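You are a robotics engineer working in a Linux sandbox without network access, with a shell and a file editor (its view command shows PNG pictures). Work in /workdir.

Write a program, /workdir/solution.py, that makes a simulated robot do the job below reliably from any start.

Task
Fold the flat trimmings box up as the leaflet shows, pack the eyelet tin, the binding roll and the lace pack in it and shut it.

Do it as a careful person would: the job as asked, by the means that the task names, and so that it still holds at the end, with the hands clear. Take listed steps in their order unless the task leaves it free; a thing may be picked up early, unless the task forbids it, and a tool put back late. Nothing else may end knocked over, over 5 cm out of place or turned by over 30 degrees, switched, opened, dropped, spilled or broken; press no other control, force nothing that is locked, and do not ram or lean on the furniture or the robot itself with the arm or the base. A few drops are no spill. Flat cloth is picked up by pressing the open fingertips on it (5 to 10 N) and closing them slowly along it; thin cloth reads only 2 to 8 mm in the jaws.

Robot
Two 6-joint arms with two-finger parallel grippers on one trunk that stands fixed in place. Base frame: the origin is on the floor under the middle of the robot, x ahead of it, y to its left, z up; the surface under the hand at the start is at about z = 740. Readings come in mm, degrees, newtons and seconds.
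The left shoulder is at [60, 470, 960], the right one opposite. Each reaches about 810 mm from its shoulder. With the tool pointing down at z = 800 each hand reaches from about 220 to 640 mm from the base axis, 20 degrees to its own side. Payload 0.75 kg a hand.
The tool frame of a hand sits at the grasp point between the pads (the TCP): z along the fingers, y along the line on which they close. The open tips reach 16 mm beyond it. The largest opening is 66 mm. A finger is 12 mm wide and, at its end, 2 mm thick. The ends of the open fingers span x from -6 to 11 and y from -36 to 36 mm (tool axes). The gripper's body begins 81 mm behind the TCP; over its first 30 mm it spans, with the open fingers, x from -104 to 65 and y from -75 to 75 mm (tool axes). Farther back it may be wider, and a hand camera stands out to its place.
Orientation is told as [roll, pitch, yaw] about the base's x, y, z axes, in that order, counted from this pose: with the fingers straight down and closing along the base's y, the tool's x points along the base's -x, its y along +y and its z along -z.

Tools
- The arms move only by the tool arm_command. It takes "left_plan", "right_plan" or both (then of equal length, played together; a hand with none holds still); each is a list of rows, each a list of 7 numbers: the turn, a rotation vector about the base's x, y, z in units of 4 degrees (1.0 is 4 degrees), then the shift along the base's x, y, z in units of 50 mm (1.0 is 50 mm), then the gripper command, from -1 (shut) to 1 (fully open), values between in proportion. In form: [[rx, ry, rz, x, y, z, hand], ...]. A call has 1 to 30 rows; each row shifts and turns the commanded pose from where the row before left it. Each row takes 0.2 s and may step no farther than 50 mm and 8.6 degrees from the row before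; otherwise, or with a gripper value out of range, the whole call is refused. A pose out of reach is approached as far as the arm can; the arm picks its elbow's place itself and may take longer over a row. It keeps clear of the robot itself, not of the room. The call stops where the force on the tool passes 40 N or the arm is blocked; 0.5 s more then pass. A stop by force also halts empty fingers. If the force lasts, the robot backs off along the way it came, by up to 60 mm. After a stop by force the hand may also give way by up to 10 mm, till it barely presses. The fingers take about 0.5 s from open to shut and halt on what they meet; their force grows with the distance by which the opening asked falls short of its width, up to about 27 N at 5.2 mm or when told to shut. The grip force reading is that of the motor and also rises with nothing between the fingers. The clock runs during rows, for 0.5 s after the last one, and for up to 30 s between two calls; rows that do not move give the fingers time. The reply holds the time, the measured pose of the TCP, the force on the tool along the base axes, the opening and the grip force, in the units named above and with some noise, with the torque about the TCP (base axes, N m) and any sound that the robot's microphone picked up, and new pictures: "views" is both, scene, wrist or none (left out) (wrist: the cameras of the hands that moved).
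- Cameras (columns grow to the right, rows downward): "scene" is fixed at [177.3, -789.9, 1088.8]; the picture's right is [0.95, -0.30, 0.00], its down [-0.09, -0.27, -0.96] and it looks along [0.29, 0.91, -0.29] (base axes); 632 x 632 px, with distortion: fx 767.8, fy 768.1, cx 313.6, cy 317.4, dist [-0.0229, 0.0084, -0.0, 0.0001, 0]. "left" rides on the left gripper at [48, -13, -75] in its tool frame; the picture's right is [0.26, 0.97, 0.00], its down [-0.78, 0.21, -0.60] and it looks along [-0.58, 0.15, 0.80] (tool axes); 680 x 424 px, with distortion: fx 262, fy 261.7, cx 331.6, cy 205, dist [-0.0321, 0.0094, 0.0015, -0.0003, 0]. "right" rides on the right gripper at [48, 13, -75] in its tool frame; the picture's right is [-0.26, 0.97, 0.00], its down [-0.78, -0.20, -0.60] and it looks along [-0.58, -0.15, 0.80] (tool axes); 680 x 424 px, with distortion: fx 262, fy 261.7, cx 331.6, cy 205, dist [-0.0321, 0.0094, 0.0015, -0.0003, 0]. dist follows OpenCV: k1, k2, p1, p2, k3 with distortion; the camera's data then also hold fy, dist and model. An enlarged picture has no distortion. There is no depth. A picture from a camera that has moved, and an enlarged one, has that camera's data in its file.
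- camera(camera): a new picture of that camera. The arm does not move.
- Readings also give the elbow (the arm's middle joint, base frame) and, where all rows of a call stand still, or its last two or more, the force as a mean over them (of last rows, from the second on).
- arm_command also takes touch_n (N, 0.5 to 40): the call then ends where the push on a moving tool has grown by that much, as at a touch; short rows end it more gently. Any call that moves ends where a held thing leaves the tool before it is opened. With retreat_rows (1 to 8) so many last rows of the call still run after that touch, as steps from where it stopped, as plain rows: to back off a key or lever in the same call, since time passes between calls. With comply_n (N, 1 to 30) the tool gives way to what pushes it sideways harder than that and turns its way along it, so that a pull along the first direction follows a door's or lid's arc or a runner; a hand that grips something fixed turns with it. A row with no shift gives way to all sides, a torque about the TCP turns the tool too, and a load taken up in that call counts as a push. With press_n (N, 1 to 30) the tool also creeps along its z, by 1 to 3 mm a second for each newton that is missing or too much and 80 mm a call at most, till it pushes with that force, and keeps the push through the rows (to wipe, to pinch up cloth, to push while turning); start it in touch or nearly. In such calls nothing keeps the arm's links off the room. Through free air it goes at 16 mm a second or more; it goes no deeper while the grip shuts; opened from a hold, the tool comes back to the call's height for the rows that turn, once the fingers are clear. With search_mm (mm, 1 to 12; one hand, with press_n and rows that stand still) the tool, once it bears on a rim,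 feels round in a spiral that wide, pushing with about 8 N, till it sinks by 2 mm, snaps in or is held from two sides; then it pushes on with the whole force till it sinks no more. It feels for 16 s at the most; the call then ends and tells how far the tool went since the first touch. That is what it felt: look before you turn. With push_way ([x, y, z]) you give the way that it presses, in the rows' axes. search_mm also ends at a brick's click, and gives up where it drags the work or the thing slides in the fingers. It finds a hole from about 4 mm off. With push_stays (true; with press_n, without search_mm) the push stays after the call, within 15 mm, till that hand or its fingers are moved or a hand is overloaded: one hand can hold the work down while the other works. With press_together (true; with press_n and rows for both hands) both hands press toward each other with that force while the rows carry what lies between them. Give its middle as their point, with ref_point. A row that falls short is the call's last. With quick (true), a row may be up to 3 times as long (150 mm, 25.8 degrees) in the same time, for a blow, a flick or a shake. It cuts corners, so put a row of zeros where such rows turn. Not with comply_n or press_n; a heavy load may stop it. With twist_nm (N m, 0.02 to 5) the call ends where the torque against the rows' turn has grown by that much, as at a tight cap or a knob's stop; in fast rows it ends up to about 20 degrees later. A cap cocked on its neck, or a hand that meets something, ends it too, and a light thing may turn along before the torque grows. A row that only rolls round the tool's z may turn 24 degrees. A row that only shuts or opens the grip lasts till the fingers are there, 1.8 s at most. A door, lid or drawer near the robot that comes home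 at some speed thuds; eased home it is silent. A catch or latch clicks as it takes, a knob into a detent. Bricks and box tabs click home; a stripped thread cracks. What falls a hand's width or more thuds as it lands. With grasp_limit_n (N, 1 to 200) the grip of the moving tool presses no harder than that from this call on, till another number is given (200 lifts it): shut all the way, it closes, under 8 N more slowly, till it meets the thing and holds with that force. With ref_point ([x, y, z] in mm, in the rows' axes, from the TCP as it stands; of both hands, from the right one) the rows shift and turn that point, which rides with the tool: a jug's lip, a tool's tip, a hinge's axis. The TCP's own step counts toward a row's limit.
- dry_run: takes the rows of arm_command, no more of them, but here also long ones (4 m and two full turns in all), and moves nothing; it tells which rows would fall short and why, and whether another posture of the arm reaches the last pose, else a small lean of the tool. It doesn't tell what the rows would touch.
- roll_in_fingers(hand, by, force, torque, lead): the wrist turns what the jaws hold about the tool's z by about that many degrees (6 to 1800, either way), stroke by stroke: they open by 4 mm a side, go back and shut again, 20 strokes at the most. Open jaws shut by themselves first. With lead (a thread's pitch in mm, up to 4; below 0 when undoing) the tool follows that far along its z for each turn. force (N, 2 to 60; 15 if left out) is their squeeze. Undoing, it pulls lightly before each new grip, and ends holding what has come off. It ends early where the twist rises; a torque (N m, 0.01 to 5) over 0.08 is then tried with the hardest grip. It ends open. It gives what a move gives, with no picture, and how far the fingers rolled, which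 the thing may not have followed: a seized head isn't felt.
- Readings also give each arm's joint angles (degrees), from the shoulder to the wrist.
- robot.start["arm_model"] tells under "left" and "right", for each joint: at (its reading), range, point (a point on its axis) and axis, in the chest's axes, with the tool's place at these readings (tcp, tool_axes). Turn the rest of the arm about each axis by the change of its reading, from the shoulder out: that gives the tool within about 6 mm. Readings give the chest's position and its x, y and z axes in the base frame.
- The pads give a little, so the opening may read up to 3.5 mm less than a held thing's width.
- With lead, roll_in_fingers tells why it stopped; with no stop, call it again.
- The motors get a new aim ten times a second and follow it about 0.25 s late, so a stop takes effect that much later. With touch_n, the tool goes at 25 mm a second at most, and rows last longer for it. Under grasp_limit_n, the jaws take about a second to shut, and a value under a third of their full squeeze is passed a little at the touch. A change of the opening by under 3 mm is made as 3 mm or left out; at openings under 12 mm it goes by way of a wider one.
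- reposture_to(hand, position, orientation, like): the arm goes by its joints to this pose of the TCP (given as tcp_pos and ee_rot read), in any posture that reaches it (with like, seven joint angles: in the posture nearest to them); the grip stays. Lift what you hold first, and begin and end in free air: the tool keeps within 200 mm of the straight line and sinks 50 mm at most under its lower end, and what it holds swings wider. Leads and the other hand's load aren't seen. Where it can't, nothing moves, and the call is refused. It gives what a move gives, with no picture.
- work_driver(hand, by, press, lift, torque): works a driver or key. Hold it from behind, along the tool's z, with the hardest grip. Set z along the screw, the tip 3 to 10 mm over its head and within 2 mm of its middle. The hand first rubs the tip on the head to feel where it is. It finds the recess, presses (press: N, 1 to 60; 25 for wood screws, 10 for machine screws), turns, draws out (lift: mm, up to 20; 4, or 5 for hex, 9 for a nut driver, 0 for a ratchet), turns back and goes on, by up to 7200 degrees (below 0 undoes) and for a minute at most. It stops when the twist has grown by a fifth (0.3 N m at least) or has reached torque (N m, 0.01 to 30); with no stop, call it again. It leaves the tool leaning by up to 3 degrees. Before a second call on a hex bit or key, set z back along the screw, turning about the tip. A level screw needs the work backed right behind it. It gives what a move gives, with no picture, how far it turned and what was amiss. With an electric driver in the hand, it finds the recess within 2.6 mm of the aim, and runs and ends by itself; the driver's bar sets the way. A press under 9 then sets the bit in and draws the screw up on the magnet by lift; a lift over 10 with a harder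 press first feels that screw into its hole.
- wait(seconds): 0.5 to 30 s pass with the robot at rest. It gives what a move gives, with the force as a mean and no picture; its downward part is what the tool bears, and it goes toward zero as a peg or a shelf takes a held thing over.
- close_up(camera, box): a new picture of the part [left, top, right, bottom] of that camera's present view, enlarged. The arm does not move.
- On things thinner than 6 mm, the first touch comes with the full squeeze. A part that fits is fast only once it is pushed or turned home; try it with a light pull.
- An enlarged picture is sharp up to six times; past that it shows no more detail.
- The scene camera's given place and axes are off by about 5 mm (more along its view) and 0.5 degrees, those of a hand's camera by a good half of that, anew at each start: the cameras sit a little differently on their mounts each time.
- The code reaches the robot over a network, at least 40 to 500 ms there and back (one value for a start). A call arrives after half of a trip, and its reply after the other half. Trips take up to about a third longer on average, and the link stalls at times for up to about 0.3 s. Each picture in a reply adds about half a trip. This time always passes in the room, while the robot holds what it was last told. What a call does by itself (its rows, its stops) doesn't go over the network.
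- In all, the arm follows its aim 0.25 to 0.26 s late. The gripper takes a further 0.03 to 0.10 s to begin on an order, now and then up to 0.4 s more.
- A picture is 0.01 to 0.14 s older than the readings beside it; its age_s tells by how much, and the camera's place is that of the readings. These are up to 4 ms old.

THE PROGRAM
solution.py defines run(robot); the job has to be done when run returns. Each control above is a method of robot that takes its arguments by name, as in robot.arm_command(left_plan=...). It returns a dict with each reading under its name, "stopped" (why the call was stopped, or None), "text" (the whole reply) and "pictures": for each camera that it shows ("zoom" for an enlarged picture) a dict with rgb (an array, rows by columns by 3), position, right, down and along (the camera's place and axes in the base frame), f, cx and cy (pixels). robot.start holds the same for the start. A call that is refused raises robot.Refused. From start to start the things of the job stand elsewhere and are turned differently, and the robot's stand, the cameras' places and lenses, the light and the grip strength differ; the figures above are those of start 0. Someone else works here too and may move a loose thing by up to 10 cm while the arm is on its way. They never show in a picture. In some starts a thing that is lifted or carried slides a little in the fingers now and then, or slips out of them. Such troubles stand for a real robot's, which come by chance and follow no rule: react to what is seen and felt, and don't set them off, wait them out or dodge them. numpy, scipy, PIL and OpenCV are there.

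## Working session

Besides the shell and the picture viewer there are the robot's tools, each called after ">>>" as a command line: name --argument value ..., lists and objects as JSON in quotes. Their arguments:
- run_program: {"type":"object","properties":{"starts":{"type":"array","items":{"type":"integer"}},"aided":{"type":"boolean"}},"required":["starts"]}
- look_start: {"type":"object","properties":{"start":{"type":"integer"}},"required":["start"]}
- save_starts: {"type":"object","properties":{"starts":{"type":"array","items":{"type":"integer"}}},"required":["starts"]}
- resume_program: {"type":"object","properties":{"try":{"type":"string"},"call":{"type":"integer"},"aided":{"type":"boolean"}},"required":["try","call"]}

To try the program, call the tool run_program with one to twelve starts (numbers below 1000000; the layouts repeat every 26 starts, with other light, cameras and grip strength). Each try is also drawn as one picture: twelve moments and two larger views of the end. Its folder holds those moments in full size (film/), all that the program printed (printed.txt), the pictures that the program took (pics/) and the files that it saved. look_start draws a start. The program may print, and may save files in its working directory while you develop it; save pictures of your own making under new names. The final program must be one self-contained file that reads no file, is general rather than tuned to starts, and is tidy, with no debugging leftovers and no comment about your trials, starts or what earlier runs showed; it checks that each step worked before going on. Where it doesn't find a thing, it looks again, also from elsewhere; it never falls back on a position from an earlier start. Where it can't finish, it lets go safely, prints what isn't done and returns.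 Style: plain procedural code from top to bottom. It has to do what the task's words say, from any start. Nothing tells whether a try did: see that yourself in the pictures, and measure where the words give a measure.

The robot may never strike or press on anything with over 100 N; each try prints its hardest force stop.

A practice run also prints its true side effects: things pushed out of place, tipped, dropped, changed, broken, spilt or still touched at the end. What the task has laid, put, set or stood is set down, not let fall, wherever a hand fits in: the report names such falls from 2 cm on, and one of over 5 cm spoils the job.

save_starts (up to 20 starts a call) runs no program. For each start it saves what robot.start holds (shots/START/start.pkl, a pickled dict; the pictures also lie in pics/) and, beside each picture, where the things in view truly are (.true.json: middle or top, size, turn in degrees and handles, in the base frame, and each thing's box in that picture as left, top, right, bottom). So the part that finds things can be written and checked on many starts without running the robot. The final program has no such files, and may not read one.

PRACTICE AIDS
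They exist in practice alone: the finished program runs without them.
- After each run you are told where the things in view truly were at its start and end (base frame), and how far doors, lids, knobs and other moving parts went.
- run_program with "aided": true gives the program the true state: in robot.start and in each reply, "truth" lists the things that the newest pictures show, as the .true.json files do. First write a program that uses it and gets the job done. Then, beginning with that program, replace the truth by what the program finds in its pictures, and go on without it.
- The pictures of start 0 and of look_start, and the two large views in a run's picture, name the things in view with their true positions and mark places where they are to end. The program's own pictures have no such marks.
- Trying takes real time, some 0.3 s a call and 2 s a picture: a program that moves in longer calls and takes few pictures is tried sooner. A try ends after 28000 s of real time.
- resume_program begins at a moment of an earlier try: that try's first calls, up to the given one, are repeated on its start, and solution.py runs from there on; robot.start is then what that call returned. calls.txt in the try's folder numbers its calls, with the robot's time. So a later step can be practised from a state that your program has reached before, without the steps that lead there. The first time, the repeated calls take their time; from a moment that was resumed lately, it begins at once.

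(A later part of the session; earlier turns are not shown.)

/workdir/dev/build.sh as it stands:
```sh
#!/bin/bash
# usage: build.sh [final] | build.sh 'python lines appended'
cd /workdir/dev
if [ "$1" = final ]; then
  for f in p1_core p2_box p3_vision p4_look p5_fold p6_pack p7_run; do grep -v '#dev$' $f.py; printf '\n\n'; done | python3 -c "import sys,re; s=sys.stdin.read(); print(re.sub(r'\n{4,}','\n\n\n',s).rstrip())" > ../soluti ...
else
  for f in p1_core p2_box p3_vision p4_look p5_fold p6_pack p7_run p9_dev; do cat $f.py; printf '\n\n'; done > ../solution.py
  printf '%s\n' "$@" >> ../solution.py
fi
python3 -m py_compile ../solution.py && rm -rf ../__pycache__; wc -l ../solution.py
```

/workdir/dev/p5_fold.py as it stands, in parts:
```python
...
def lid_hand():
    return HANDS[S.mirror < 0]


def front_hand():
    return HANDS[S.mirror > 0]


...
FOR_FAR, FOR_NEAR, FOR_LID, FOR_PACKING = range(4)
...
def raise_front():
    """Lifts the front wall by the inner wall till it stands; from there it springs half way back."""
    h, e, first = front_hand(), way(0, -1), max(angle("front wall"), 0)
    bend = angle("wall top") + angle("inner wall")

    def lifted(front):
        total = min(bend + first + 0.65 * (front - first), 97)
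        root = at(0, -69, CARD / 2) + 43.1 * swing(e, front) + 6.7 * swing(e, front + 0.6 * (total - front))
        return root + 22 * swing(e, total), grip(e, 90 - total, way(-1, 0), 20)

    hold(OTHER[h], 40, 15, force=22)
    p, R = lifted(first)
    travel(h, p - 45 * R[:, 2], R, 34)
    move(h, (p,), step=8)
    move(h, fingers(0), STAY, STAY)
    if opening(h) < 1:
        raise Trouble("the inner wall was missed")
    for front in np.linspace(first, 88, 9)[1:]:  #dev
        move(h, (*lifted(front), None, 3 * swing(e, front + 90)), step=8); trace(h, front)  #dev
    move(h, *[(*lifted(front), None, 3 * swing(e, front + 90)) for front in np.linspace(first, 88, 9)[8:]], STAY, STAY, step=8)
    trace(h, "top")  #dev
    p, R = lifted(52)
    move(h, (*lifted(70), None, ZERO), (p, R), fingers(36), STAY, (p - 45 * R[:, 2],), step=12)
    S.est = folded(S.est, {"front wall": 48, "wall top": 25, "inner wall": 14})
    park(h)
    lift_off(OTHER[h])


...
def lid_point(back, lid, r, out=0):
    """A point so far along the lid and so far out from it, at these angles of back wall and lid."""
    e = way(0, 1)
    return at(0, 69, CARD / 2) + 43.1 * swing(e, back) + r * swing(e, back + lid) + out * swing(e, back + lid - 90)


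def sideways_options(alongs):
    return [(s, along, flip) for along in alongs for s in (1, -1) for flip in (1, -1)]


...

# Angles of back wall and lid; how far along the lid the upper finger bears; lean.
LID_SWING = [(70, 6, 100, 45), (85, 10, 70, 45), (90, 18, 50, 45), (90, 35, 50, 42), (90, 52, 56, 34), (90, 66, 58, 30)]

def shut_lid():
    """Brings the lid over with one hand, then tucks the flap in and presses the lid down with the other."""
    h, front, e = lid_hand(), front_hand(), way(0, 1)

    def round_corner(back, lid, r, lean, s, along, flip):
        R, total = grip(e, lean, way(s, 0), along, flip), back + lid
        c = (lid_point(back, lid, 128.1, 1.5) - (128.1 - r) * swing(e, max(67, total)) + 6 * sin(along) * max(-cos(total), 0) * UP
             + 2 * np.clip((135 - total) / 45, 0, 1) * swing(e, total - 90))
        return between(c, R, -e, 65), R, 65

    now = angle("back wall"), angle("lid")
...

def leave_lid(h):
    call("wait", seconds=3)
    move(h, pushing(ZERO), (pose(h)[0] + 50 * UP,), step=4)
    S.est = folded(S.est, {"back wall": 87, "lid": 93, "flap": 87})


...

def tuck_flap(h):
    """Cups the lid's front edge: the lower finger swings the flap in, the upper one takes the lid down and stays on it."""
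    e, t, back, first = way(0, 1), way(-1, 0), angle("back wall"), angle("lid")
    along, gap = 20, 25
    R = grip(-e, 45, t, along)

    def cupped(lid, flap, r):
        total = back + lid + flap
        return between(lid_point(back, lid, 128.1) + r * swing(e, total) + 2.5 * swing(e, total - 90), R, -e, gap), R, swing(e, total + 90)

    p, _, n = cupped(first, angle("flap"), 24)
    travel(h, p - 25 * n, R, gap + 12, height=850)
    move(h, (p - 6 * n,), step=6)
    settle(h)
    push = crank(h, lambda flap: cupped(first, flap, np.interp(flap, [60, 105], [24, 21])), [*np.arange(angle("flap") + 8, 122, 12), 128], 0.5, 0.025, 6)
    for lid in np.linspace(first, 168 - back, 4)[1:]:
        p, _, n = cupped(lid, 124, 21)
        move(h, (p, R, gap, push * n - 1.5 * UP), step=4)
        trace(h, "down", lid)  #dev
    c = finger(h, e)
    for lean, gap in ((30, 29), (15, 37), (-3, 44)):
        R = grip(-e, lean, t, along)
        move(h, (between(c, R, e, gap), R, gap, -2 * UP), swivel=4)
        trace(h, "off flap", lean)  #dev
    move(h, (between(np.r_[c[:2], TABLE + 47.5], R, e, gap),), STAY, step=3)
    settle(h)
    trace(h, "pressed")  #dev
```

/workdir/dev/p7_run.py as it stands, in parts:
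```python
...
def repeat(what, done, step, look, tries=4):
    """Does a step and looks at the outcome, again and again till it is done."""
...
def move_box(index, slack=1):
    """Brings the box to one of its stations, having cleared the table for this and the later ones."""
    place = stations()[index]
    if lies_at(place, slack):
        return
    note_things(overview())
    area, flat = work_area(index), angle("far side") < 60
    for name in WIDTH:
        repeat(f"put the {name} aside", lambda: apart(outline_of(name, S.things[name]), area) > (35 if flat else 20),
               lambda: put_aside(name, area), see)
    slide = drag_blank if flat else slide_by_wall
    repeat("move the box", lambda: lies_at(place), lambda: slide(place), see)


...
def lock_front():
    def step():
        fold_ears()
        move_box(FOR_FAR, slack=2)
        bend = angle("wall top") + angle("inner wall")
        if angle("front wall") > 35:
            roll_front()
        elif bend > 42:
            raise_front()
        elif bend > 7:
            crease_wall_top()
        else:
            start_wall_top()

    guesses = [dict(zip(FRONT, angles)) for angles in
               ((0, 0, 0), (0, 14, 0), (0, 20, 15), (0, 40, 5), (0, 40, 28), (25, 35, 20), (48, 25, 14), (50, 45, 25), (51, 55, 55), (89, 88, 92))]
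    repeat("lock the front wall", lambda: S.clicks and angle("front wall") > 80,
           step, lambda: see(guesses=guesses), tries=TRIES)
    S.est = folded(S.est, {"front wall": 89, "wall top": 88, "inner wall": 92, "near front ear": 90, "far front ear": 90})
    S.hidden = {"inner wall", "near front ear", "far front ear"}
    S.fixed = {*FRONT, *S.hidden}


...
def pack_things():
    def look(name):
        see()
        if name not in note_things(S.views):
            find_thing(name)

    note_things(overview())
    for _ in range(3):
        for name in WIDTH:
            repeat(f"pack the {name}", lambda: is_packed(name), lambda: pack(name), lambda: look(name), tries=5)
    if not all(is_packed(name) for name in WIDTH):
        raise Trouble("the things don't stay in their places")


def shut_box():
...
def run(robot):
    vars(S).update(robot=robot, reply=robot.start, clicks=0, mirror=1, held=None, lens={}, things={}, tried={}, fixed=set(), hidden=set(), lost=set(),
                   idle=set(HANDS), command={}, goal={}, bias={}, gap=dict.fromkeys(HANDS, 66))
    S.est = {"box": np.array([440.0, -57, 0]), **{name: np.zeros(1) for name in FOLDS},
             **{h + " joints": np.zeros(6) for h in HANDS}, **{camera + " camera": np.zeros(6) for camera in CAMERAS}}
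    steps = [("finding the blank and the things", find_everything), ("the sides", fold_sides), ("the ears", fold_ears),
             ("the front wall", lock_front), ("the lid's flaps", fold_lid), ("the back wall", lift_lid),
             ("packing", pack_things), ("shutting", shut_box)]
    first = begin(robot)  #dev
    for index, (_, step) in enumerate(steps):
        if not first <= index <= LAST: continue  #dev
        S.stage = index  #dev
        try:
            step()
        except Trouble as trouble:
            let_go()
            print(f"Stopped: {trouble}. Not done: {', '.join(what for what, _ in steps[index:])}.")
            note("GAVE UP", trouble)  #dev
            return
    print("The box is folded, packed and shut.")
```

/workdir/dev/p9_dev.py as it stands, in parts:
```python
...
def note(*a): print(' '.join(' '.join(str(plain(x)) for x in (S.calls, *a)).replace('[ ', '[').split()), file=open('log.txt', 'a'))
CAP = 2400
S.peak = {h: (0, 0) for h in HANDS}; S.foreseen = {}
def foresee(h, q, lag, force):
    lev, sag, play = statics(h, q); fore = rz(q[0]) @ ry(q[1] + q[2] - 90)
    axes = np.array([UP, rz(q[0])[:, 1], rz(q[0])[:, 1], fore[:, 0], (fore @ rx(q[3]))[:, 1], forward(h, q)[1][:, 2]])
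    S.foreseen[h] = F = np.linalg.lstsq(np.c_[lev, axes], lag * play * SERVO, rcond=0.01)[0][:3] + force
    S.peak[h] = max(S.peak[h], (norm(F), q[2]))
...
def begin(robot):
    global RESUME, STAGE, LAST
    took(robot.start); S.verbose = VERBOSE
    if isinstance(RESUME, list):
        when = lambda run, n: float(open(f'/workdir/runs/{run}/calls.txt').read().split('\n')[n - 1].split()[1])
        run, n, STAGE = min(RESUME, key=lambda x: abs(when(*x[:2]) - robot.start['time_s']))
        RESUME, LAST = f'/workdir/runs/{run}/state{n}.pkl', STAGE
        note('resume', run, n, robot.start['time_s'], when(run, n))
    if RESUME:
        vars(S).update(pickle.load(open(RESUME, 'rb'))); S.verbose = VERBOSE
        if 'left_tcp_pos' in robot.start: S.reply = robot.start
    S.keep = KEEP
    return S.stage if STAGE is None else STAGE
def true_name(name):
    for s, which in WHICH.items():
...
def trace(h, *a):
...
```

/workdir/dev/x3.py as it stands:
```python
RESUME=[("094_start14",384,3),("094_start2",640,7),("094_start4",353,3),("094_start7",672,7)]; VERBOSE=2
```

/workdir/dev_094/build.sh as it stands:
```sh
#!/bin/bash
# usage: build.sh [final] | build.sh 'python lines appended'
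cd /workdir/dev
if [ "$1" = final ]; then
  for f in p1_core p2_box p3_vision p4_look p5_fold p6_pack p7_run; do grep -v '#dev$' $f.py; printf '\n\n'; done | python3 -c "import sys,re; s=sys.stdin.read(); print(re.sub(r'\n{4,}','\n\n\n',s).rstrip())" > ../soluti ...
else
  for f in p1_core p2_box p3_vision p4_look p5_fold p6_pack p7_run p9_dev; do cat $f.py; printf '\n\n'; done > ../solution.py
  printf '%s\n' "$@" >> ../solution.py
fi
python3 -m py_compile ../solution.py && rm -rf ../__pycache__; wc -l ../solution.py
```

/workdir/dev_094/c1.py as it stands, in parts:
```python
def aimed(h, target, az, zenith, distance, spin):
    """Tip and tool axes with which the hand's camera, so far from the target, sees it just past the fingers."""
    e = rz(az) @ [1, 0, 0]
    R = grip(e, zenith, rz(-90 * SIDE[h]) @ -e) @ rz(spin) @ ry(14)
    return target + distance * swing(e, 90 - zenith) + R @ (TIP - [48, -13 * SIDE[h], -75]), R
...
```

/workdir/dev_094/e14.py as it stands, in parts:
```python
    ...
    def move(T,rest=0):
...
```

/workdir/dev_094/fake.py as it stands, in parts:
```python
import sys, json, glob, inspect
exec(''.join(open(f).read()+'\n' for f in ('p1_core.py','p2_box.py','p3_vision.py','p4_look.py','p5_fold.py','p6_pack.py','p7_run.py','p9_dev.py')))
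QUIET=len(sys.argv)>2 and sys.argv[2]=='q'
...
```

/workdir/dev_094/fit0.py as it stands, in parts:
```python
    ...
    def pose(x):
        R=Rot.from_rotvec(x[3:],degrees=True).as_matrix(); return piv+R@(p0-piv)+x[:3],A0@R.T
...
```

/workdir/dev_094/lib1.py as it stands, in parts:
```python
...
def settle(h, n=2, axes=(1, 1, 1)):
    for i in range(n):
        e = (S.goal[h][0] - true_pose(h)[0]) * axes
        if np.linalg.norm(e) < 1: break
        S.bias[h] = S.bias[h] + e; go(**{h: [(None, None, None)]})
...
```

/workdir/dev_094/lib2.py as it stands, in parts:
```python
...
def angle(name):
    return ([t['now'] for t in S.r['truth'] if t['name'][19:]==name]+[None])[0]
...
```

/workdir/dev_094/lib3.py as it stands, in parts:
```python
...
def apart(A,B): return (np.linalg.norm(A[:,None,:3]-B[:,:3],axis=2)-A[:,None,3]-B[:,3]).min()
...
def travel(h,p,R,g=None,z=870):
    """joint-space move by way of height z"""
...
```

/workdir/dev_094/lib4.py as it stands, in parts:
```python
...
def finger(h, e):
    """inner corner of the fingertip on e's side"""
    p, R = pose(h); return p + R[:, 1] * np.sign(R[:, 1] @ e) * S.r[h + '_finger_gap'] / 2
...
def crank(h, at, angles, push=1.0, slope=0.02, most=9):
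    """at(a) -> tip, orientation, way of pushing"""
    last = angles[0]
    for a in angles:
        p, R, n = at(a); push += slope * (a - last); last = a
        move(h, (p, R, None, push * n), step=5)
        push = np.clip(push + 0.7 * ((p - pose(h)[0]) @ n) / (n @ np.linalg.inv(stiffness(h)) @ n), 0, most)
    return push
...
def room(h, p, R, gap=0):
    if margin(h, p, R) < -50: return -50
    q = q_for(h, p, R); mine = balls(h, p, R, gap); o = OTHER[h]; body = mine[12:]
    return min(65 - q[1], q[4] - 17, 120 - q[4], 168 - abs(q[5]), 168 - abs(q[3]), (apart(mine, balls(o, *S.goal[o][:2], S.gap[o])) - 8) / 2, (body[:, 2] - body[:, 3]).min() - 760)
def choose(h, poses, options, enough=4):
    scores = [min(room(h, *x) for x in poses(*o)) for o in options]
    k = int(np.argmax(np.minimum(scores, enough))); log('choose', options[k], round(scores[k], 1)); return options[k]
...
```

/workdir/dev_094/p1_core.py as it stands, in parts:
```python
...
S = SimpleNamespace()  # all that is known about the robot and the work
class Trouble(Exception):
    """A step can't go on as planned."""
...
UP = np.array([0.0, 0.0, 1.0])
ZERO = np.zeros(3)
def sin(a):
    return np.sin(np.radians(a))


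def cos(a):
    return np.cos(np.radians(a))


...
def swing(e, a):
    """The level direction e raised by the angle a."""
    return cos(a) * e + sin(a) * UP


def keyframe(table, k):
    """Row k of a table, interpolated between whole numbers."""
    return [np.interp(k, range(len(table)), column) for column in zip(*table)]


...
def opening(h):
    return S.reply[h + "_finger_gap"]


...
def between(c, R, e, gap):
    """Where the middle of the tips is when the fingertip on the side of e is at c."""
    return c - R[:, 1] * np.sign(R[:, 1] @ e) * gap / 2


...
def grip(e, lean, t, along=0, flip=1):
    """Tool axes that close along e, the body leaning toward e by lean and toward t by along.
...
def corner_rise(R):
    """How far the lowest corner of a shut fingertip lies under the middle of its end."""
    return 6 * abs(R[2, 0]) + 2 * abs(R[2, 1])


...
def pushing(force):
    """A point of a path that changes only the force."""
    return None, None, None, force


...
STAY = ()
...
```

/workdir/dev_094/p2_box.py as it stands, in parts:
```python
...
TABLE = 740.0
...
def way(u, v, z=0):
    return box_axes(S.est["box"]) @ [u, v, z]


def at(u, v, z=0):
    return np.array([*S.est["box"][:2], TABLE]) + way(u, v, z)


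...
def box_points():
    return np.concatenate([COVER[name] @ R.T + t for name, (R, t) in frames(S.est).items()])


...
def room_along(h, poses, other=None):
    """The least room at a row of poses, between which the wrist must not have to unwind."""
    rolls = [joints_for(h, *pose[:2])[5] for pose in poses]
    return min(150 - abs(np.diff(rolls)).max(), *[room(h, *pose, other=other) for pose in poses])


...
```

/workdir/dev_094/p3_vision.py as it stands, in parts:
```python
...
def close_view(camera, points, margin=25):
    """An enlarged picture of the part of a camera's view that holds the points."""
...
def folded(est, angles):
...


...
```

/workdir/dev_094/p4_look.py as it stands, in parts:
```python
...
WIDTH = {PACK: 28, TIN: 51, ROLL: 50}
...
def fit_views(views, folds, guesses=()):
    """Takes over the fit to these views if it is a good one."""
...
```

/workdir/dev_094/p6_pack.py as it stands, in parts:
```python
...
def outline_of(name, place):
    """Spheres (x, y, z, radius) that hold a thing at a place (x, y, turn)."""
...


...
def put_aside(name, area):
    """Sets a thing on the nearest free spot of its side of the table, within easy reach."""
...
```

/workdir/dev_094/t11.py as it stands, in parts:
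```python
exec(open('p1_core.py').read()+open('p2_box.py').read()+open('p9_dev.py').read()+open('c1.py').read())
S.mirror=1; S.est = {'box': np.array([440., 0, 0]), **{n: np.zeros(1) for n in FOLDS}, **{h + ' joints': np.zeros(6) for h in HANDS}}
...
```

```bash
cd /workdir/dev && python3 - <<'EOF'
s=open('p5_fold.py').read()
a=s.index('    for front in np.linspace(first, 88, 9)[1:]:  #dev'); b=s.index('    move(h, *[(*lifted(front), None, 3 * swing(e, front + 90)) for front')
s=s[:a]+s[b:].replace('np.linspace(first, 88, 9)[8:]','np.linspace(first, 88, 9)[1:]')
open('p5_fold.py','w').write(s)
EOF
sed -i 's/tries=TRIES)/tries=10)/' p7_run.py
for i in 1 2 7 8 10; do echo "--- $i"; awk '/== shut/{f=1} f' ../runs/094_start$i/log.txt | cut -c1-190 | grep -v "^[0-9]* [lr] " | head -24; done
```

```text
--- 1
724 == shut the lid
749 see agree 0.75 [431.5 36.9 -209.4] [0.5 0.9 0.6] bw=90 l=68 fl=53 nbe=83/90 fbe=81/90
776 doubts (lid)
776 see agree 0.73 [429.6 28.7 -208.9] [0.6 -0.3 0.1] bw=62/52 l=39/53 fl=54/27
776 == shut the lid
791 STOP stopped in row 2 (right hand): the force on the tool passed its limit at 40 N (the readings are from after the stop); the commanded pose is now the measured one ()
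791 TROUBLE stopped in row 2 (right hand): the force on the tool passed its limit at 40 N (the readings are from after the stop); the commanded pose is now the measured one
802 doubts (lid)
802 see agree 0.82 [434.5 34.9 -208.4] [0.5 -0.1 0.6] bw=59/52 l=43/53 fl=38/27 nwg=84
802 == shut the lid
816 STOP stopped in row 2 (right hand): the force on the tool passed its limit at 40 N (the readings are from after the stop); the commanded pose is now the measured one ()
816 TROUBLE stopped in row 2 (right hand): the force on the tool passed its limit at 40 N (the readings are from after the stop); the commanded pose is now the measured one
827 doubts (lid)
827 see agree 0.81 [439.7 41. -207.4] [-0.3 0. 0.6] bw=59/52 l=42/53 fl=38/27
827 == shut the lid
841 STOP stopped in row 2 (right hand): the force on the tool passed its limit at 40 N (the readings are from after the stop); the commanded pose is now the measured one ()
841 TROUBLE stopped in row 2 (right hand): the force on the tool passed its limit at 40 N (the readings are from after the stop); the commanded pose is now the measured one
852 doubts (lid)
852 see agree 0.82 [447.6 50.8 -205.9] [0.6 -0.2 0.1] bw=59/52 l=42/53 fl=38/27
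852 == shut the lid
865 STOP stopped in row 1 (right hand): the force on the tool passed its limit at 40 N (the readings are from after the stop); the commanded pose is now the measured one ()
865 TROUBLE stopped in row 1 (right hand): the force on the tool passed its limit at 40 N (the readings are from after the stop); the commanded pose is now the measured one
876 doubts (lid)
876 see agree 0.81 [451.9 54.6 -204.6] [-0.1 -0.4 0.4] bw=60/52 l=41/53 fl=41/27 fwg=85
--- 2
640 == shut the lid
662 see agree 0.90 [431.2 38.1 152.2] [0.2 3.1 1.2] bw=91 l=66 nbe=85/90 fbe=82/90
688 doubts (flap)
688 see agree 0.93 [428.5 31.5 152.7] [-0.5 3.5 0.7] bw=54 l=51 fl=23
688 == shut the lid
699 STOP stopped in row 1 (right hand): the force on the tool passed its limit at 40 N (the readings are from after the stop); the commanded pose is now the measured one ()
699 TROUBLE stopped in row 1 (right hand): the force on the tool passed its limit at 40 N (the readings are from after the stop); the commanded pose is now the measured one
710 see agree 0.94 [434.4 38.3 154. ] [-0.6 3.3 1. ]
710 == shut the lid
723 STOP stopped in row 2 (right hand): the force on the tool passed its limit at 40 N (the readings are from after the stop); the commanded pose is now the measured one ()
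723 TROUBLE stopped in row 2 (right hand): the force on the tool passed its limit at 40 N (the readings are from after the stop); the commanded pose is now the measured one
734 see agree 0.94 [443.5 47.5 156.4] [-0.5 3.5 0.4] nwg=90 fwg=88
734 == shut the lid
746 STOP stopped in row 2 (right hand): the force on the tool passed its limit at 40 N (the readings are from after the stop); the commanded pose is now the measured one ()
746 TROUBLE stopped in row 2 (right hand): the force on the tool passed its limit at 40 N (the readings are from after the stop); the commanded pose is now the measured one
757 see agree 0.93 [451.3 53.6 158.5] [-0.7 3.6 0.5] nwg=84
757 == shut the lid
759 choose (1 10 -1) 5.7
770 STOP stopped in row 2 (right hand): the force on the tool passed its limit at 40 N (the readings are from after the stop); the commanded pose is now the measured one ()
770 TROUBLE stopped in row 2 (right hand): the force on the tool passed its limit at 40 N (the readings are from after the stop); the commanded pose is now the measured one
781 see agree 0.92 [460.5 60.6 161.1] [-0.5 4.6 0.1]
781 GAVE UP could not shut the lid
--- 7
672 == shut the lid
678 STOP stopped in row 15 (left hand): the force on the tool passed its limit at 40 N (the readings are from after the stop); the commanded pose is now the measured one ()
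678 TROUBLE stopped in row 15 (left hand): the force on the tool passed its limit at 40 N (the readings are from after the stop); the commanded pose is now the measured one
689 see agree 0.72 [408.8 -22.7 27.5] [2.8 3.3 0.5]
689 == shut the lid
695 STOP stopped in row 15 (left hand): the force on the tool passed its limit at 41 N (the readings are from after the stop); the commanded pose is now the measured one ()
695 TROUBLE stopped in row 15 (left hand): the force on the tool passed its limit at 41 N (the readings are from after the stop); the commanded pose is now the measured one
707 see agree 0.73 [408.8 -22.7 27.6] [2.8 3.3 0.6]
707 == shut the lid
713 STOP stopped in row 15 (left hand): the force on the tool passed its limit at 46 N (the readings are from after the stop); the commanded pose is now the measured one ()
713 TROUBLE stopped in row 15 (left hand): the force on the tool passed its limit at 46 N (the readings are from after the stop); the commanded pose is now the measured one
724 see agree 0.73 [408.9 -22.5 27.6] [2.9 3.5 0.6]
724 == shut the lid
729 STOP stopped in row 15 (left hand): the force on the tool passed its limit at 47 N (the readings are from after the stop); the commanded pose is now the measured one ()
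729 TROUBLE stopped in row 15 (left hand): the force on the tool passed its limit at 47 N (the readings are from after the stop); the commanded pose is now the measured one
741 see agree 0.72 [408.9 -22.9 27.5] [2.9 3.1 0.5]
741 == shut the lid
747 STOP stopped in row 15 (left hand): the force on the tool passed its limit at 44 N (the readings are from after the stop); the commanded pose is now the measured one ()
747 TROUBLE stopped in row 15 (left hand): the force on the tool passed its limit at 44 N (the readings are from after the stop); the commanded pose is now the measured one
759 see agree 0.73 [409. -22.7 27.5] [3. 3.3 0.5]
759 GAVE UP could not shut the lid
--- 8
763 == shut the lid
786 see agree 0.88 [435.9 35.4 -209.9] [-0.1 -0.6 0.1] bw=92 l=68 fbe=82/90
804 STOP stopped in row 1 (left hand): the force on the tool passed its limit at 40 N (the readings are from after the stop); the commanded pose is now the measured one ()
804 TROUBLE stopped in row 1 (left hand): the force on the tool passed its limit at 40 N (the readings are from after the stop); the commanded pose is now the measured one
815 see agree 0.90 [443.9 35.2 -210. ] [0.9 -0.8 0. ] bw=52 l=46 fl=68
815 == shut the lid
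839 see agree 0.90 [441. 32.3 -207.7] [-0. -0.7 0.3] bw=92 l=73 fl=58 ns=92 fbe=83/90 fwg=100/95
866 see agree 0.80 [442. 32.9 -207.7] [-0. -0.1 0.3] l=100/96 fl=87 fbe=83/89 fwg=99/95
866 flush 2250.9
--- 10
803 == shut the lid
825 doubts (near back ear)
825 see agree 0.86 [428.9 38.4 -209.9] [2.9 1.4 0.1] bw=92 l=66 ns=92 nbe=104/90 fbe=83/90
852 doubts (flap)
852 see agree 0.87 [426.6 31.3 -208.7] [3.6 0.3 0.3] bw=54 l=53 fl=20 ns=88
852 == shut the lid
863 STOP stopped in row 1 (right hand): the force on the tool passed its limit at 40 N (the readings are from after the stop); the commanded pose is now the measured one ()
863 TROUBLE stopped in row 1 (right hand): the force on the tool passed its limit at 40 N (the readings are from after the stop); the commanded pose is now the measured one
874 see agree 0.86 [434.6 39.7 -207.6] [3.6 0.7 0.4] nbe=101/88
874 == shut the lid
887 STOP stopped in row 1 (right hand): the force on the tool passed its limit at 40 N (the readings are from after the stop); the commanded pose is now the measured one ()
887 TROUBLE stopped in row 1 (right hand): the force on the tool passed its limit at 40 N (the readings are from after the stop); the commanded pose is now the measured one
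898 see agree 0.84 [443.3 46. -205. ] [3.3 1. 0. ] nbe=98/88
898 == shut the lid
910 STOP stopped in row 1 (right hand): the force on the tool passed its limit at 40 N (the readings are from after the stop); the commanded pose is now the measured one ()
910 TROUBLE stopped in row 1 (right hand): the force on the tool passed its limit at 40 N (the readings are from after the stop); the commanded pose is now the measured one
921 see agree 0.88 [452.7 55.3 -202.7] [3.7 1.3 0.3] nbe=91
921 == shut the lid
925 choose (1 10 -1) 5.6
933 STOP stopped in row 1 (right hand): the force on the tool passed its limit at 40 N (the readings are from after the stop); the commanded pose is now the measured one ()
933 TROUBLE stopped in row 1 (right hand): the force on the tool passed its limit at 40 N (the readings are from after the stop); the commanded pose is now the measured one
944 see agree 0.90 [460.9 60.9 -200. ] [2.9 0.9 0. ]
944 GAVE UP could not shut the lid
```

```bash
cd /workdir/dev && cat ../runs/099_start2/log.txt | cut -c1-190
```

```text
0 resume 094_start2 640 1291.4 1291.4
661 see agree 0.89 [431.4 38.9 152. ] [-0.6 2.9 1. ] bw=91 l=65 nbe=85/90 fbe=82/90
667 l 60.7 0.9 [ 1 -75 80] [ 1 -48 106] err [1 0 2] g 37.0 bw=91 l=68 fl=57 nwg=96 fwg=95 [432 36 151]
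669 l 72.7 1.1 [ 0 -71 75] [ 0 -45 101] err [0 0 -1] g 37.0 bw=90 l=68 fl=68 nwg=96 fwg=95 [431 36 151]
671 l 84.7 1.5 [ 0 -68 72] [ 0 -42 99] err [0 -1 0] g 37.1 bw=90 l=69 fl=74 nwg=96 fwg=95 [431 36 151]
673 l 96.7 1.9 [ 0 -64 70] [ 0 -37 96] err [0 -1 -1] g 37.3 bw=90 l=69 fl=85 nwg=96 fwg=95 [431 36 151]
675 l 108.7 1.7 [ 0 -54 72] [ 0 -28 98] err [0 4 1] g 37.1 bw=87 l=75 fl=87 nwg=96 fwg=95 [429 32 152]
677 l 120.7 1.9 [ 0 -53 70] [ 0 -26 96] err [0 1 0] g 37.1 bw=85 l=77 fl=86 nwg=96 fwg=95 [429 32 152]
679 l 128 2.2 [ 0 -52 69] [ 1 -26 95] err [0 -1 -1] g 37.2 bw=85 l=78 fl=86 nwg=96 fwg=95 [428 31 153]
681 l down 68.9 [-1 -50 65] [-1 -32 83] err [-1 0 -1] g 25.4 bw=85 l=78 fl=93 nwg=96 fwg=95 [428 31 153]
683 l down 72.7 [ 2 -50 61] [ 1 -32 79] err [2 2 2] g 25.6 bw=85 l=79 fl=96 nwg=96 fwg=95 [429 30 152]
685 l down 76.5 [ 0 -51 51] [ 0 -33 68] err [0 1 0] g 25.0 bw=86 l=84 fl=94 nwg=96 fwg=95 [428 30 152]
687 l off flap 30 [-1 -55 53] [-1 -30 68] err [-1 3 0] g 29.2 bw=86 l=84 fl=91 nwg=96 fwg=95 [429 30 152]
689 l off flap 15 [ 0 -67 58] [ 0 -31 68] err [-1 2 -1] g 37.3 bw=86 l=84 fl=91 nwg=96 fwg=95 [429 31 152]
691 l off flap -3 [ 0 -76 69] [ 0 -32 67] err [0 1 -1] g 44.2 bw=86 l=84 fl=91 nwg=96 fwg=95 [429 31 152]
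695 l pressed [ 0 -77 48] [ 0 -33 46] err [0 0 -1] g 44.2 bw=87 l=95 fl=85 nwg=96 fwg=95 [429 31 152]
703 doubts (near wing)
703 see agree 0.77 [428.9 34.5 152.6] [-0.1 3.5 0.6] l=88/95 fl=87 fbe=82/90
707 doubts (near back ear)
707 see agree 0.79 [428.7 34.6 152.7] [-0.3 3.6 0.7] l=88/95 nbe=112 fbe=82/90
```

```bash
cd /workdir/dev && sed -n 688,702p ../runs/094_start2/calls.txt | cut -c1-200; grep -E "^(69[0-9]|70[0-2]) " ../runs/094_start2/force.txt; echo; sed -n 672,680p ../runs/094_start7/calls.txt | cut -c1-200;  grep -E "^(67[2-9]|68[0-1]) " ../runs/094_start7/force.txt; echo; sed -n 786,806p ../runs/094_start8/calls.txt | cut -c1-200;  grep -E "^(79[0-9]|80[0-5]) " ../runs/094_start8/force.txt; ls ../runs/094_start2/ | head -80 | tr '\n' ' '
```

```text
688 1389.1 s close_up
689 1398.6 s arm_command
690 1399.6 s arm_command
691 1401.5 s arm_command
692 1404.7 s arm_command
693 1406.5 s arm_command
694 1408.5 s arm_command
695 1409.4 s arm_command
696 1411.4 s arm_command
697 1412.4 s arm_command
698 1414.0 s arm_command
699 1415.2 s arm_command
700 1417.9 s arm_command
701 1420.1 s arm_command
702 1421.1 s reposture_to
690 left -13.0 6.0 3.0 -24.0 13.0 8.0 28 69
691 left 8.0 -6.0 14.0 -0.0 -0.0 15.0 26 69
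692 right 3.0 0.0 4.0 2.0 0.0 9.0 11 111
693 right -9.0 -7.0 2.0 -13.0 -11.0 6.0 18 103
694 right -9.0 -9.0 3.0 -14.0 -13.0 6.0 20 95
695 right -7.0 -7.0 1.0 -10.0 -9.0 2.0 14 94
696 right -12.0 -17.0 22.0 -13.0 -12.0 9.0 20 91
697 right -4.0 -8.0 29.0 0.0 -1.0 7.0 7 91
698 right -3.0 -6.0 34.0 2.0 1.0 9.0 9 93
699 right -2.0 -2.0 1.0 0.0 -0.0 7.0 7 93
700 left 2.0 -2.0 -7.0 -1.0 -0.0 -8.0 26 69
701 left 2.0 -2.0 -6.0 0.0 -1.0 -8.0 8 64

672 1225.2 s close_up
673 1232.5 s arm_command
674 1233.5 s arm_command
675 1234.3 s arm_command
676 1235.1 s arm_command
677 1237.0 s arm_command
678 1240.5 s arm_command
679 1243.2 s arm_command
680 1245.4 s arm_command
673 right -12.0 -7.0 4.0 -19.0 -12.0 9.0 25 75
675 right -3.0 -2.0 -4.0 -4.0 -2.0 -4.0 6 75
676 right 14.0 9.0 -9.0 20.0 12.0 -8.0 25 75
677 right -1.0 0.0 17.0 -0.0 -0.0 15.0 17 75
678 left -1.0 2.0 -0.0 -7.0 4.0 13.0 15 139
679 left 5.0 -4.0 -8.0 9.0 -5.0 -11.0 15 142
680 left 0.0 -1.0 -7.0 -1.0 -0.0 -9.0 14 137

786 1432.0 s close_up
787 1439.6 s arm_command
788 1443.4 s arm_command
789 1444.8 s arm_command
790 1445.5 s arm_command
791 1446.3 s arm_command
792 1447.3 s arm_command
793 1448.1 s arm_command
794 1448.9 s arm_command
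795 1449.7 s arm_command
796 1450.5 s arm_command
797 1451.5 s arm_command
798 1452.5 s arm_command
799 1453.5 s arm_command
800 1454.9 s arm_command
801 1456.3 s arm_command
802 1457.9 s arm_command
803 1461.1 s arm_command
804 1462.1 s arm_command
805 1464.9 s arm_command
806 1466.3 s arm_command
790 left 11.0 -4.0 -7.0 18.0 -8.0 -7.0 21 89
791 left 12.0 -5.0 -6.0 18.0 -8.0 -7.0 21 89
792 left -1.0 2.0 4.0 2.0 0.0 9.0 9 89
793 left -9.0 6.0 4.0 -9.0 6.0 9.0 14 89
794 left 2.0 2.0 4.0 -1.0 2.0 9.0 9 89
795 left -5.0 4.0 5.0 2.0 2.0 8.0 9 89
796 left 1.0 5.0 3.0 2.0 2.0 9.0 9 89
797 left -4.0 8.0 7.0 -1.0 4.0 10.0 11 89
798 left -7.0 11.0 10.0 -10.0 9.0 10.0 17 89
799 left 0.0 7.0 13.0 1.0 3.0 10.0 10 89
800 left 2.0 -2.0 -6.0 1.0 1.0 -6.0 13 87
801 left 1.0 -2.0 -5.0 0.0 1.0 -6.0 6 85
802 left -8.0 7.0 3.0 -16.0 17.0 6.0 24 81
803 left -10.0 9.0 32.0 0.0 -0.0 10.0 17 81
804 left -3.0 2.0 1.0 0.0 -0.0 10.0 10 81
805 left 8.0 -8.0 -4.0 13.0 -13.0 -4.0 22 82
calls.txt film film.png force.txt log.txt pics printed.txt solution.py state126.pkl state141.pkl state156.pkl state192.pkl state218.pkl state247.pkl state264.pkl state291.pkl state319.pkl state334.pkl state373.pkl state387.pkl state402.pkl state433.pkl state447.pkl state45.pkl state478.pkl state494.pkl state522.pkl state538.pkl state552.pkl state564.pkl state590.pkl state614.pkl state640.pkl state662.pkl state68.pkl state688.pkl state710.pkl state734.pkl state757.pkl state781.pkl state80.pkl state93.pkl views126.pkl views141.pkl views156.pkl views192.pkl views218.pkl views247.pkl views264.pkl views291.pkl views319.pkl views334.pkl views373.pkl views387.pkl views402.pkl views433.pkl views447.pkl views478.pkl views494.pkl views522.pkl views538.pkl views552.pkl views564.pkl views590.pkl views614.pkl views640.pkl views662.pkl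 views68.pkl views688.pkl views710.pkl views734.pkl views757.pkl views781.pkl views80.pkl views93.pkl 
```

```bash
cd /workdir/dev && python3 - <<'EOF'
s=open('p5_fold.py').read()
a=s.index('# Angles of back wall and lid; how far'); b=s.index('def leave_lid')
s=s[:a]+'''# Angles of back wall and lid; how far along the lid the upper finger bears; lean; opening. The back wall has to stand
# before the lid comes over, or the wings land on the ears: a lid that is creased already is pushed close to its root.
LID_SWING = [(70, 6, 100, 45, 55), (85, 10, 70, 45, 65), (90, 18, 50, 45, 65), (90, 35, 50, 42, 65), (90, 52, 56, 34, 65), (90, 66, 58, 30, 65)]
CREASED_LID_SWING = [(70, 56, 19, 45, 36), (88, 60, 19, 45, 36), (90, 63, 38, 36, 51), LID_SWING[-1]]


def hold_front_wall(h):
    R, = choose([(grip(way(-1, 0), lean, way(0, -1), along, flip),) for along in (50, 45) for lean in (0, 10, 20) for flip in (1, -1)],
                lambda R: room(h, at(0, -60, 50), R))
    p = at(0, -60, 46 + corner_rise(R))
    travel(h, p + 15 * UP, R, 0)
    settle(h)
    move(h, (p,), pushing(-15 * UP), step=5)


def shut_lid():
    """Brings the lid over with one hand, then tucks the flap in and presses the lid down with the other."""
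    h, front, e = lid_hand(), front_hand(), way(0, 1)

    def round_corner(back, lid, r, lean, gap, s, along, flip):
        R, total = grip(e, lean, way(s, 0), along, flip), back + lid
        c = (lid_point(back, lid, 128.1, 1.5) - (128.1 - r) * swing(e, max(67, total)) + 6 * sin(along) * max(-cos(total), 0) * UP
             + 2 * np.clip((135 - total) / 45, 0, 1) * swing(e, total - 90))
        return between(c, R, -e, gap), R, gap

    now = angle("back wall"), angle("lid")
    first, table = ((105, 45, 25), LID_SWING) if now[1] < 25 else ((20, 45, 36), CREASED_LID_SWING)
    rows = [(*now, *first), *[row for row in table if row[0] > min(now[0] + 3, 87)]]
    hold_front_wall(front)
    option = choose([(1, 20, -1)] + sideways_options((0, 10, 20, 25)), lambda *x: room_along(h, [round_corner(*row, *x) for row in rows]), 6)
    p, R, gap = round_corner(*rows[0], *option)
    travel(h, p + 38 * e, R, gap, height=880)
    move(h, (p,), step=8)
    for k in range(1, len(rows)):
        move(h, *[round_corner(*keyframe(rows, x), *option) for x in (k - 0.5, k)], step=8)
        settle(h, 1)
        trace(h, "swing")  #dev
    move(h, pushing(-2 * UP))
    move(front, (pose(front)[0], None, None, ZERO), (pose(front)[0] + way(0, -50, 30),), step=8)
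    S.est = folded(S.est, {"back wall": 90, "lid": 62})
    travel(front, *aimed(front, at(0, -20, 60), 170, 45, 280, 0), 66, height=860)
    if not fit_views([close_view(camera, box_points(), 25) for camera in (front, "scene")], ("lid", "flap")) or angle("lid") < 45:
        raise Trouble("the lid has not come over")
    if ABORT and S.tried.setdefault("abort", []).append(1) is None and len(S.tried["abort"]) == 1: raise Trouble("abort")  #dev
    tuck_flap(front)
    move(h, (S.goal[h][0] + way(0, 40, 40), None, None, ZERO), step=8)
    leave_lid(front)


'''+s[b:]
a=s.index('def tuck_flap')
s=s[:a]+'''def tuck_flap(h):
    """Cups the lid's front edge: the lower finger swings the flap in, the upper one takes the lid down and stays on it.

    The finger aims at angles well past the upright, as the lid and the whole box give way to it."""
    e, t, back, first, along = way(0, 1), way(-1, 0), angle("back wall"), angle("lid"), 20
    R = grip(-e, 45, t, along)

    def cupped(lid, flap, r, gap):
        total = back + lid + flap
        return between(lid_point(back, lid, 128.1) + r * swing(e, total) + 2.5 * swing(e, total - 90), R, -e, gap), R, swing(e, total + 90)

    p, _, n = cupped(first, angle("flap"), 27, 37)
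    travel(h, p - 27 * n, R, 37, height=850)
    move(h, (p - 10 * n,), step=6)
    settle(h)
    push = crank(h, lambda flap: cupped(first, flap, 27, 37), [*np.arange(angle("flap"), 117, 12), 122], 0.4, 0.028, 6)
    for lid in np.linspace(first, 168 - back, 4)[1:]:
        p, _, n = cupped(lid, 135, 22, 26)
        move(h, (p, R, 26, push * e - 1.5 * UP), step=4)
        trace(h, "down", lid)  #dev
    c = finger(h, e)
    for lean, gap in ((30, 31), (15, 41), (-3, 50)):
        R = grip(-e, lean, t, along)
        move(h, (between(c, R, e, gap), R, gap, -2 * UP), swivel=4)
        trace(h, "off flap", lean)  #dev
    move(h, (between(np.r_[c[:2], TABLE + 47.5], R, e, gap),), STAY, step=3)
    settle(h)
    trace(h, "pressed")  #dev
'''
open('p5_fold.py','w').write(s)
s=open('p7_run.py').read()
s=s.replace('''    for name in WIDTH:
        repeat(f"put the {name} aside", lambda: apart(outline_of(name, S.things[name]), area) > (35 if flat else 20),
               lambda: put_aside(name, area), see)
''','''    for name in set(WIDTH) - S.packed:
        repeat(f"put the {name} aside", lambda: apart(outline_of(name, S.things[name]), area) > (35 if flat else 20),
               lambda: put_aside(name, area), see)
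''').replace("for name in set(WIDTH) - S.packed:","for name in WIDTH if not S.packed else ():")
s=s.replace('''        raise Trouble("the things don't stay in their places")
''','''        raise Trouble("the things don't stay in their places")
    S.packed = True
''')
s=s.replace('''        else:
            shut_lid()
''','''        else:
            move_box(FOR_PACKING, slack=2)
            shut_lid()
''')
s=s.replace("mirror=1, held=None,","mirror=1, held=None, packed=False,")
open('p7_run.py','w').write(s)
s=open('p9_dev.py').read()
s=s.replace("CAP = 2400","CAP = 2400; ABORT = 0").replace("    S.keep = KEEP\n","    S.keep = KEEP\n    if STAGE == 7: S.packed = True\n")
open('p9_dev.py','w').write(s)
EOF
./build.sh "$(cat x3.py)"
```

```text
2057 ../solution.py
```

>>> resume_program --try "094_start2" --call 640 --aided true

```text
start 2: the program ran to its end; ended at 1400 s after 72 calls; force stops 0; side effects: none; picture: runs/102_start2/film.png
truly, at the start (base frame, mm): flat trimmings box middle [368.0, 9.0, 741.0], turned 159.0 degrees; eyelet tin middle [617.0, 252.0, 748.0], turned -89.0 degrees; flat trimmings box inside top [368.0, 7.0, 743.0], turned 159.0 degrees; binding roll middle [412.0, 291.0, 748.0], turned 39.0 degrees; lace pack middle [406.0, -317.0, 748.0], turned -149.0 degrees; flat trimmings box back wall middle [336.0, -76.0, 741.0], turned to -0.0 degrees (shut 90.0, open 0.0); flat trimmings box lid middle [305.0, -156.0, 741.0], turned to -0.0 degrees (shut 90.0, open 0.0); flat trimmings box left back ear middle [441.0, -116.0, 741.0], turned to 0.0 degrees (shut 90.0, open 0.0); flat trimmings box right back ear middle [230.0, -35.0, 741.0], turned to 0.0 degrees (shut 90.0, open 0.0); flat trimmings box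 left lid wing middle [400.0, -196.0, 741.0], turned to 0.0 degrees (shut 90.0, open 0.0); flat trimmings box right lid wing middle [208.0, -121.0, 741.0], turned to 0.0 degrees (shut 90.0, open 0.0); flat trimmings box lid flap middle [275.0, -231.0, 741.0], turned to 0.0 degrees (shut 90.0, open 0.0); flat trimmings box left side middle [474.0, -32.0, 741.0], turned to 0.0 degrees (shut 90.0, open 0.0); flat trimmings box right side middle [263.0, 49.0, 741.0], turned to 0.0 degrees (shut 90.0, open 0.0); flat trimmings box front wall middle [401.0, 93.0, 741.0], turned to -0.0 degrees (shut 90.0, open 0.0); flat trimmings box right front ear middle [296.0, 136.0, 741.0], turned to -0.0 degrees (shut 90.0, open 0.0)
truly, at the end (base frame, mm): flat trimmings box middle [427.0, 31.0, 741.0], turned 153.0 degrees; eyelet tin middle [462.0, 25.0, 751.0], turned -117.0 degrees; flat trimmings box inside top [426.0, 30.0, 743.0], turned 153.0 degrees; binding roll middle [403.0, 66.0, 751.0], turned 41.0 degrees; lace pack middle [409.0, 2.0, 751.0], turned 148.0 degrees; flat trimmings box wall top middle [456.0, 90.0, 785.0], turned to 84.0 degrees (shut 90.0, open 0.0); flat trimmings box left back ear middle [457.0, -58.0, 763.0], turned to 89.4 degrees (shut 90.0, open 0.0); flat trimmings box back wall middle [395.0, -31.0, 763.0], turned to 87.2 degrees (shut 90.0, open 0.0); flat trimmings box front wall middle [458.0, 93.0, 763.0], turned to 89.3 degrees (shut 90.0, open 0.0); flat trimmings box inner wall middle [455.0, 87.0, 764.0], turned to 95.0 degrees (shut 90.0, open 0.0); flat trimmings box lid flap middle [453.0, 83.0, 764.0], turned to 85.5 degrees (shut 90.0, open 0.0); flat trimmings box lid middle [423.0, 25.0, 783.0], turned to 94.1 degrees (shut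 90.0, open 0.0); flat trimmings box left lid wing middle [501.0, -12.0, 767.0], turned to 94.3 degrees (shut 90.0, open 0.0); flat trimmings box right side middle [345.0, 73.0, 763.0], turned to 89.4 degrees (shut 90.0, open 0.0); flat trimmings box right lid wing middle [348.0, 66.0, 767.0], turned to 95.6 degrees (shut 90.0, open 0.0); flat trimmings box left side middle [508.0, -11.0, 763.0], turned to 89.4 degrees (shut 90.0, open 0.0)
truly, parts that move: flat trimmings box back wall turns from 90 (shut) to 0 (open) degrees: -0 at the start, -0 to 90.7 on the way, 87.2 at the end; flat trimmings box lid turns from 90 (shut) to 0 (open) degrees: -0 at the start, -0.6 to 94.1 on the way, 94.1 at the end; flat trimmings box left back ear turns from 90 (shut) to 0 (open) degrees: 0 at the start, 0 to 90.5 on the way, 89.4 at the end; flat trimmings box right back ear turns from 90 (shut) to 0 (open) degrees: 0 at the start, 0 to 90.7 on the way, 89.4 at the end; flat trimmings box left lid wing turns from 90 (shut) to 0 (open) degrees: 0 at the start, 0 to 95.1 on the way, 94.3 at the end; flat trimmings box right lid wing turns from 90 (shut) to 0 (open) degrees: 0 at the start, 0 to 96.6 on the way, 95.6 at the end; flat trimmings box lid flap turns from 90 (shut) to 0 (open) degrees: 0 at the start, 0 to 97.2 on the way, 85.5 at the end; flat trimmings box left side turns from 90 (shut) to 0 (open) degrees: 0 at the start, 0 to 89.4 on the way, 89.4 at the end
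The box is folded, packed and shut.
```

```bash
cd /workdir/dev; cat ../runs/102_start2/log.txt | cut -c1-170; ./build.sh "$(cat x3.py); ABORT=1"
```

```text
0 resume 094_start2 640 1291.4 1291.4
640 == shut the lid
650 r swing [ 3 111 138] [ 3 150 99] err [3 0 -1] g 55.2 bw=71 l=4 fl=58 nwg=97 fwg=95 [430 33 151]
652 r swing [ 1 70 114] [ 1 116 68] err [1 0 0] g 65.2 bw=88 l=6 fl=58 nwg=97 fwg=95 [430 33 151]
655 r swing [1 56 93] [ 1 102 47] err [1 0 0] g 65.0 bw=91 l=14 fl=58 nwg=97 fwg=95 [430 33 151]
658 r swing [1 42 88] [1 91 44] err [1 1 0] g 65.0 bw=91 l=32 fl=58 nwg=97 fwg=95 [431 33 151]
661 r swing [1 25 82] [1 79 45] err [1 0 0] g 64.9 bw=91 l=53 fl=58 nwg=97 fwg=95 [431 34 151]
664 r swing [1 17 72] [1 73 40] err [1 0 1] g 64.3 bw=91 l=62 fl=56 nwg=97 fwg=95 [432 35 151]
670 see agree 0.90 [432. 40.2 151.4] [0. 3.2 0.4] bw=91 l=65 nbe=85/90 fbe=82/90
677 l 51.9 1.1 [ 2 -74 88] [ 2 -48 114] err [2 1 3] g 36.8 bw=91 l=68 fl=52 nwg=96 fwg=95 [432 37 150]
679 l 63.9 1.1 [-2 -70 79] [-2 -44 105] err [-2 2 -1] g 36.8 bw=90 l=68 fl=63 nwg=96 fwg=95 [432 37 151]
681 l 75.9 1.4 [ 0 -68 76] [ 0 -41 102] err [0 1 1] g 36.8 bw=90 l=69 fl=71 nwg=96 fwg=95 [432 37 150]
683 l 87.9 1.8 [ 0 -64 73] [ 0 -37 99] err [0 0 1] g 37.0 bw=90 l=69 fl=81 nwg=96 fwg=95 [432 37 150]
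685 l 99.9 1.8 [-1 -55 72] [-1 -29 98] err [-1 3 2] g 37.0 bw=86 l=76 fl=87 nwg=96 fwg=95 [431 35 151]
687 l 111.9 1.9 [ 1 -51 71] [ 1 -25 98] err [1 2 3] g 37.0 bw=85 l=78 fl=85 nwg=96 fwg=95 [429 32 152]
689 l 122 2.5 [ 2 -51 70] [ 1 -25 96] err [1 -3 1] g 37.0 bw=85 l=78 fl=85 nwg=96 fwg=95 [429 32 152]
691 l down 69.0 [ 0 -48 65] [ 0 -30 84] err [0 -2 -1] g 26.2 bw=86 l=80 fl=94 nwg=96 fwg=95 [427 32 153]
693 l down 72.7 [ 0 -48 59] [ 0 -29 77] err [0 -1 0] g 26.3 bw=86 l=83 fl=96 nwg=96 fwg=94 [427 31 153]
695 l down 76.5 [ 0 -48 51] [ 0 -30 70] err [0 -1 0] g 26.3 bw=86 l=86 fl=97 nwg=96 fwg=94 [427 31 153]
697 l off flap 30 [-1 -57 52] [-1 -30 68] err [-1 0 -2] g 31.3 bw=86 l=85 fl=91 nwg=96 fwg=94 [426 31 153]
699 l off flap 15 [-2 -69 57] [-2 -30 68] err [-2 0 -1] g 41.3 bw=86 l=85 fl=91 nwg=96 fwg=94 [426 31 153]
701 l off flap -3 [-2 -80 70] [-2 -29 67] err [-2 0 -2] g 50.3 bw=86 l=85 fl=91 nwg=96 fwg=94 [426 31 153]
704 l pressed [ 0 -80 50] [ 0 -30 47] err [0 0 0] g 50.2 bw=87 l=94 fl=86 nwg=96 fwg=94 [427 31 153]
712 see agree 0.82 [426. 34.6 153.8] [-1. 3.6 0.8] l=99/94 fl=87 fbe=82/89
712 flush 2167.9
2057 ../solution.py
```

>>> resume_program --try "094_start2" --call 640 --aided true

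```text
start 2: the program ran to its end; ended at 1487 s after 117 calls; force stops 0; side effects: none; picture: runs/103_start2/film.png
truly, at the start (base frame, mm): flat trimmings box middle [368.0, 9.0, 741.0], turned 159.0 degrees; eyelet tin middle [617.0, 252.0, 748.0], turned -89.0 degrees; flat trimmings box inside top [368.0, 7.0, 743.0], turned 159.0 degrees; binding roll middle [412.0, 291.0, 748.0], turned 39.0 degrees; lace pack middle [406.0, -317.0, 748.0], turned -149.0 degrees; flat trimmings box back wall middle [336.0, -76.0, 741.0], turned to -0.0 degrees (shut 90.0, open 0.0); flat trimmings box lid middle [305.0, -156.0, 741.0], turned to -0.0 degrees (shut 90.0, open 0.0); flat trimmings box left back ear middle [441.0, -116.0, 741.0], turned to 0.0 degrees (shut 90.0, open 0.0); flat trimmings box right back ear middle [230.0, -35.0, 741.0], turned to 0.0 degrees (shut 90.0, open 0.0); flat trimmings box left lid wing middle [400.0, -196.0, 741.0], turned to 0.0 degrees (shut 90.0, open 0.0); flat trimmings box right lid wing middle [208.0, -121.0, 741.0], turned to 0.0 degrees (shut 90.0, open 0.0); flat trimmings box lid flap middle [275.0, -231.0, 741.0], turned to 0.0 degrees (shut 90.0, open 0.0); flat trimmings box left side middle [474.0, -32.0, 741.0], turned to 0.0 degrees (shut 90.0, open 0.0); flat trimmings box right side middle [263.0, 49.0, 741.0], turned to 0.0 degrees (shut 90.0, open 0.0); flat trimmings box front wall middle [401.0, 93.0, 741.0], turned to -0.0 degrees (shut 90.0, open 0.0); flat trimmings box right front ear middle [296.0, 136.0, 741.0], turned to -0.0 degrees (shut 90.0, open 0.0)
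truly, at the end (base frame, mm): flat trimmings box middle [421.0, 30.0, 741.0], turned 150.0 degrees; eyelet tin middle [454.0, 21.0, 751.0], turned -120.0 degrees; flat trimmings box inside top [420.0, 28.0, 743.0], turned 150.0 degrees; binding roll middle [398.0, 64.0, 751.0], turned 38.0 degrees; lace pack middle [400.0, 0.0, 751.0], turned 146.0 degrees; flat trimmings box wall top middle [454.0, 87.0, 785.0], turned to 84.0 degrees (shut 90.0, open 0.0); flat trimmings box left back ear middle [446.0, -61.0, 763.0], turned to 89.6 degrees (shut 90.0, open 0.0); flat trimmings box front wall middle [455.0, 90.0, 763.0], turned to 89.3 degrees (shut 90.0, open 0.0); flat trimmings box back wall middle [386.0, -31.0, 763.0], turned to 87.2 degrees (shut 90.0, open 0.0); flat trimmings box inner wall middle [452.0, 84.0, 764.0], turned to 95.0 degrees (shut 90.0, open 0.0); flat trimmings box lid flap middle [449.0, 80.0, 763.0], turned to 84.8 degrees (shut 90.0, open 0.0); flat trimmings box right side middle [341.0, 75.0, 763.0], turned to 89.5 degrees (shut 90.0, open 0.0); flat trimmings box right lid wing middle [344.0, 68.0, 766.0], turned to 95.6 degrees (shut 90.0, open 0.0); flat trimmings box left lid wing middle [493.0, -17.0, 766.0], turned to 94.2 degrees (shut 90.0, open 0.0); flat trimmings box lid middle [417.0, 24.0, 782.0], turned to 94.8 degrees (shut 90.0, open 0.0); flat trimmings box left side middle [500.0, -16.0, 763.0], turned to 89.5 degrees (shut 90.0, open 0.0)
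truly, parts that move: flat trimmings box back wall turns from 90 (shut) to 0 (open) degrees: -0 at the start, -0 to 90.7 on the way, 87.2 at the end; flat trimmings box lid turns from 90 (shut) to 0 (open) degrees: -0 at the start, -0.6 to 94.8 on the way, 94.8 at the end; flat trimmings box left back ear turns from 90 (shut) to 0 (open) degrees: 0 at the start, 0 to 90.4 on the way, 89.6 at the end; flat trimmings box right back ear turns from 90 (shut) to 0 (open) degrees: 0 at the start, 0 to 90.5 on the way, 89.6 at the end; flat trimmings box left lid wing turns from 90 (shut) to 0 (open) degrees: 0 at the start, 0 to 95.1 on the way, 94.2 at the end; flat trimmings box right lid wing turns from 90 (shut) to 0 (open) degrees: 0 at the start, 0 to 96.6 on the way, 95.6 at the end; flat trimmings box lid flap turns from 90 (shut) to 0 (open) degrees: 0 at the start, 0 to 98.7 on the way, 84.8 at the end; flat trimmings box left side turns from 90 (shut) to 0 (open) degrees: 0 at the start, 0 to 89.5 on the way, 89.5 at the end
shut the lid: abort
The box is folded, packed and shut.
```

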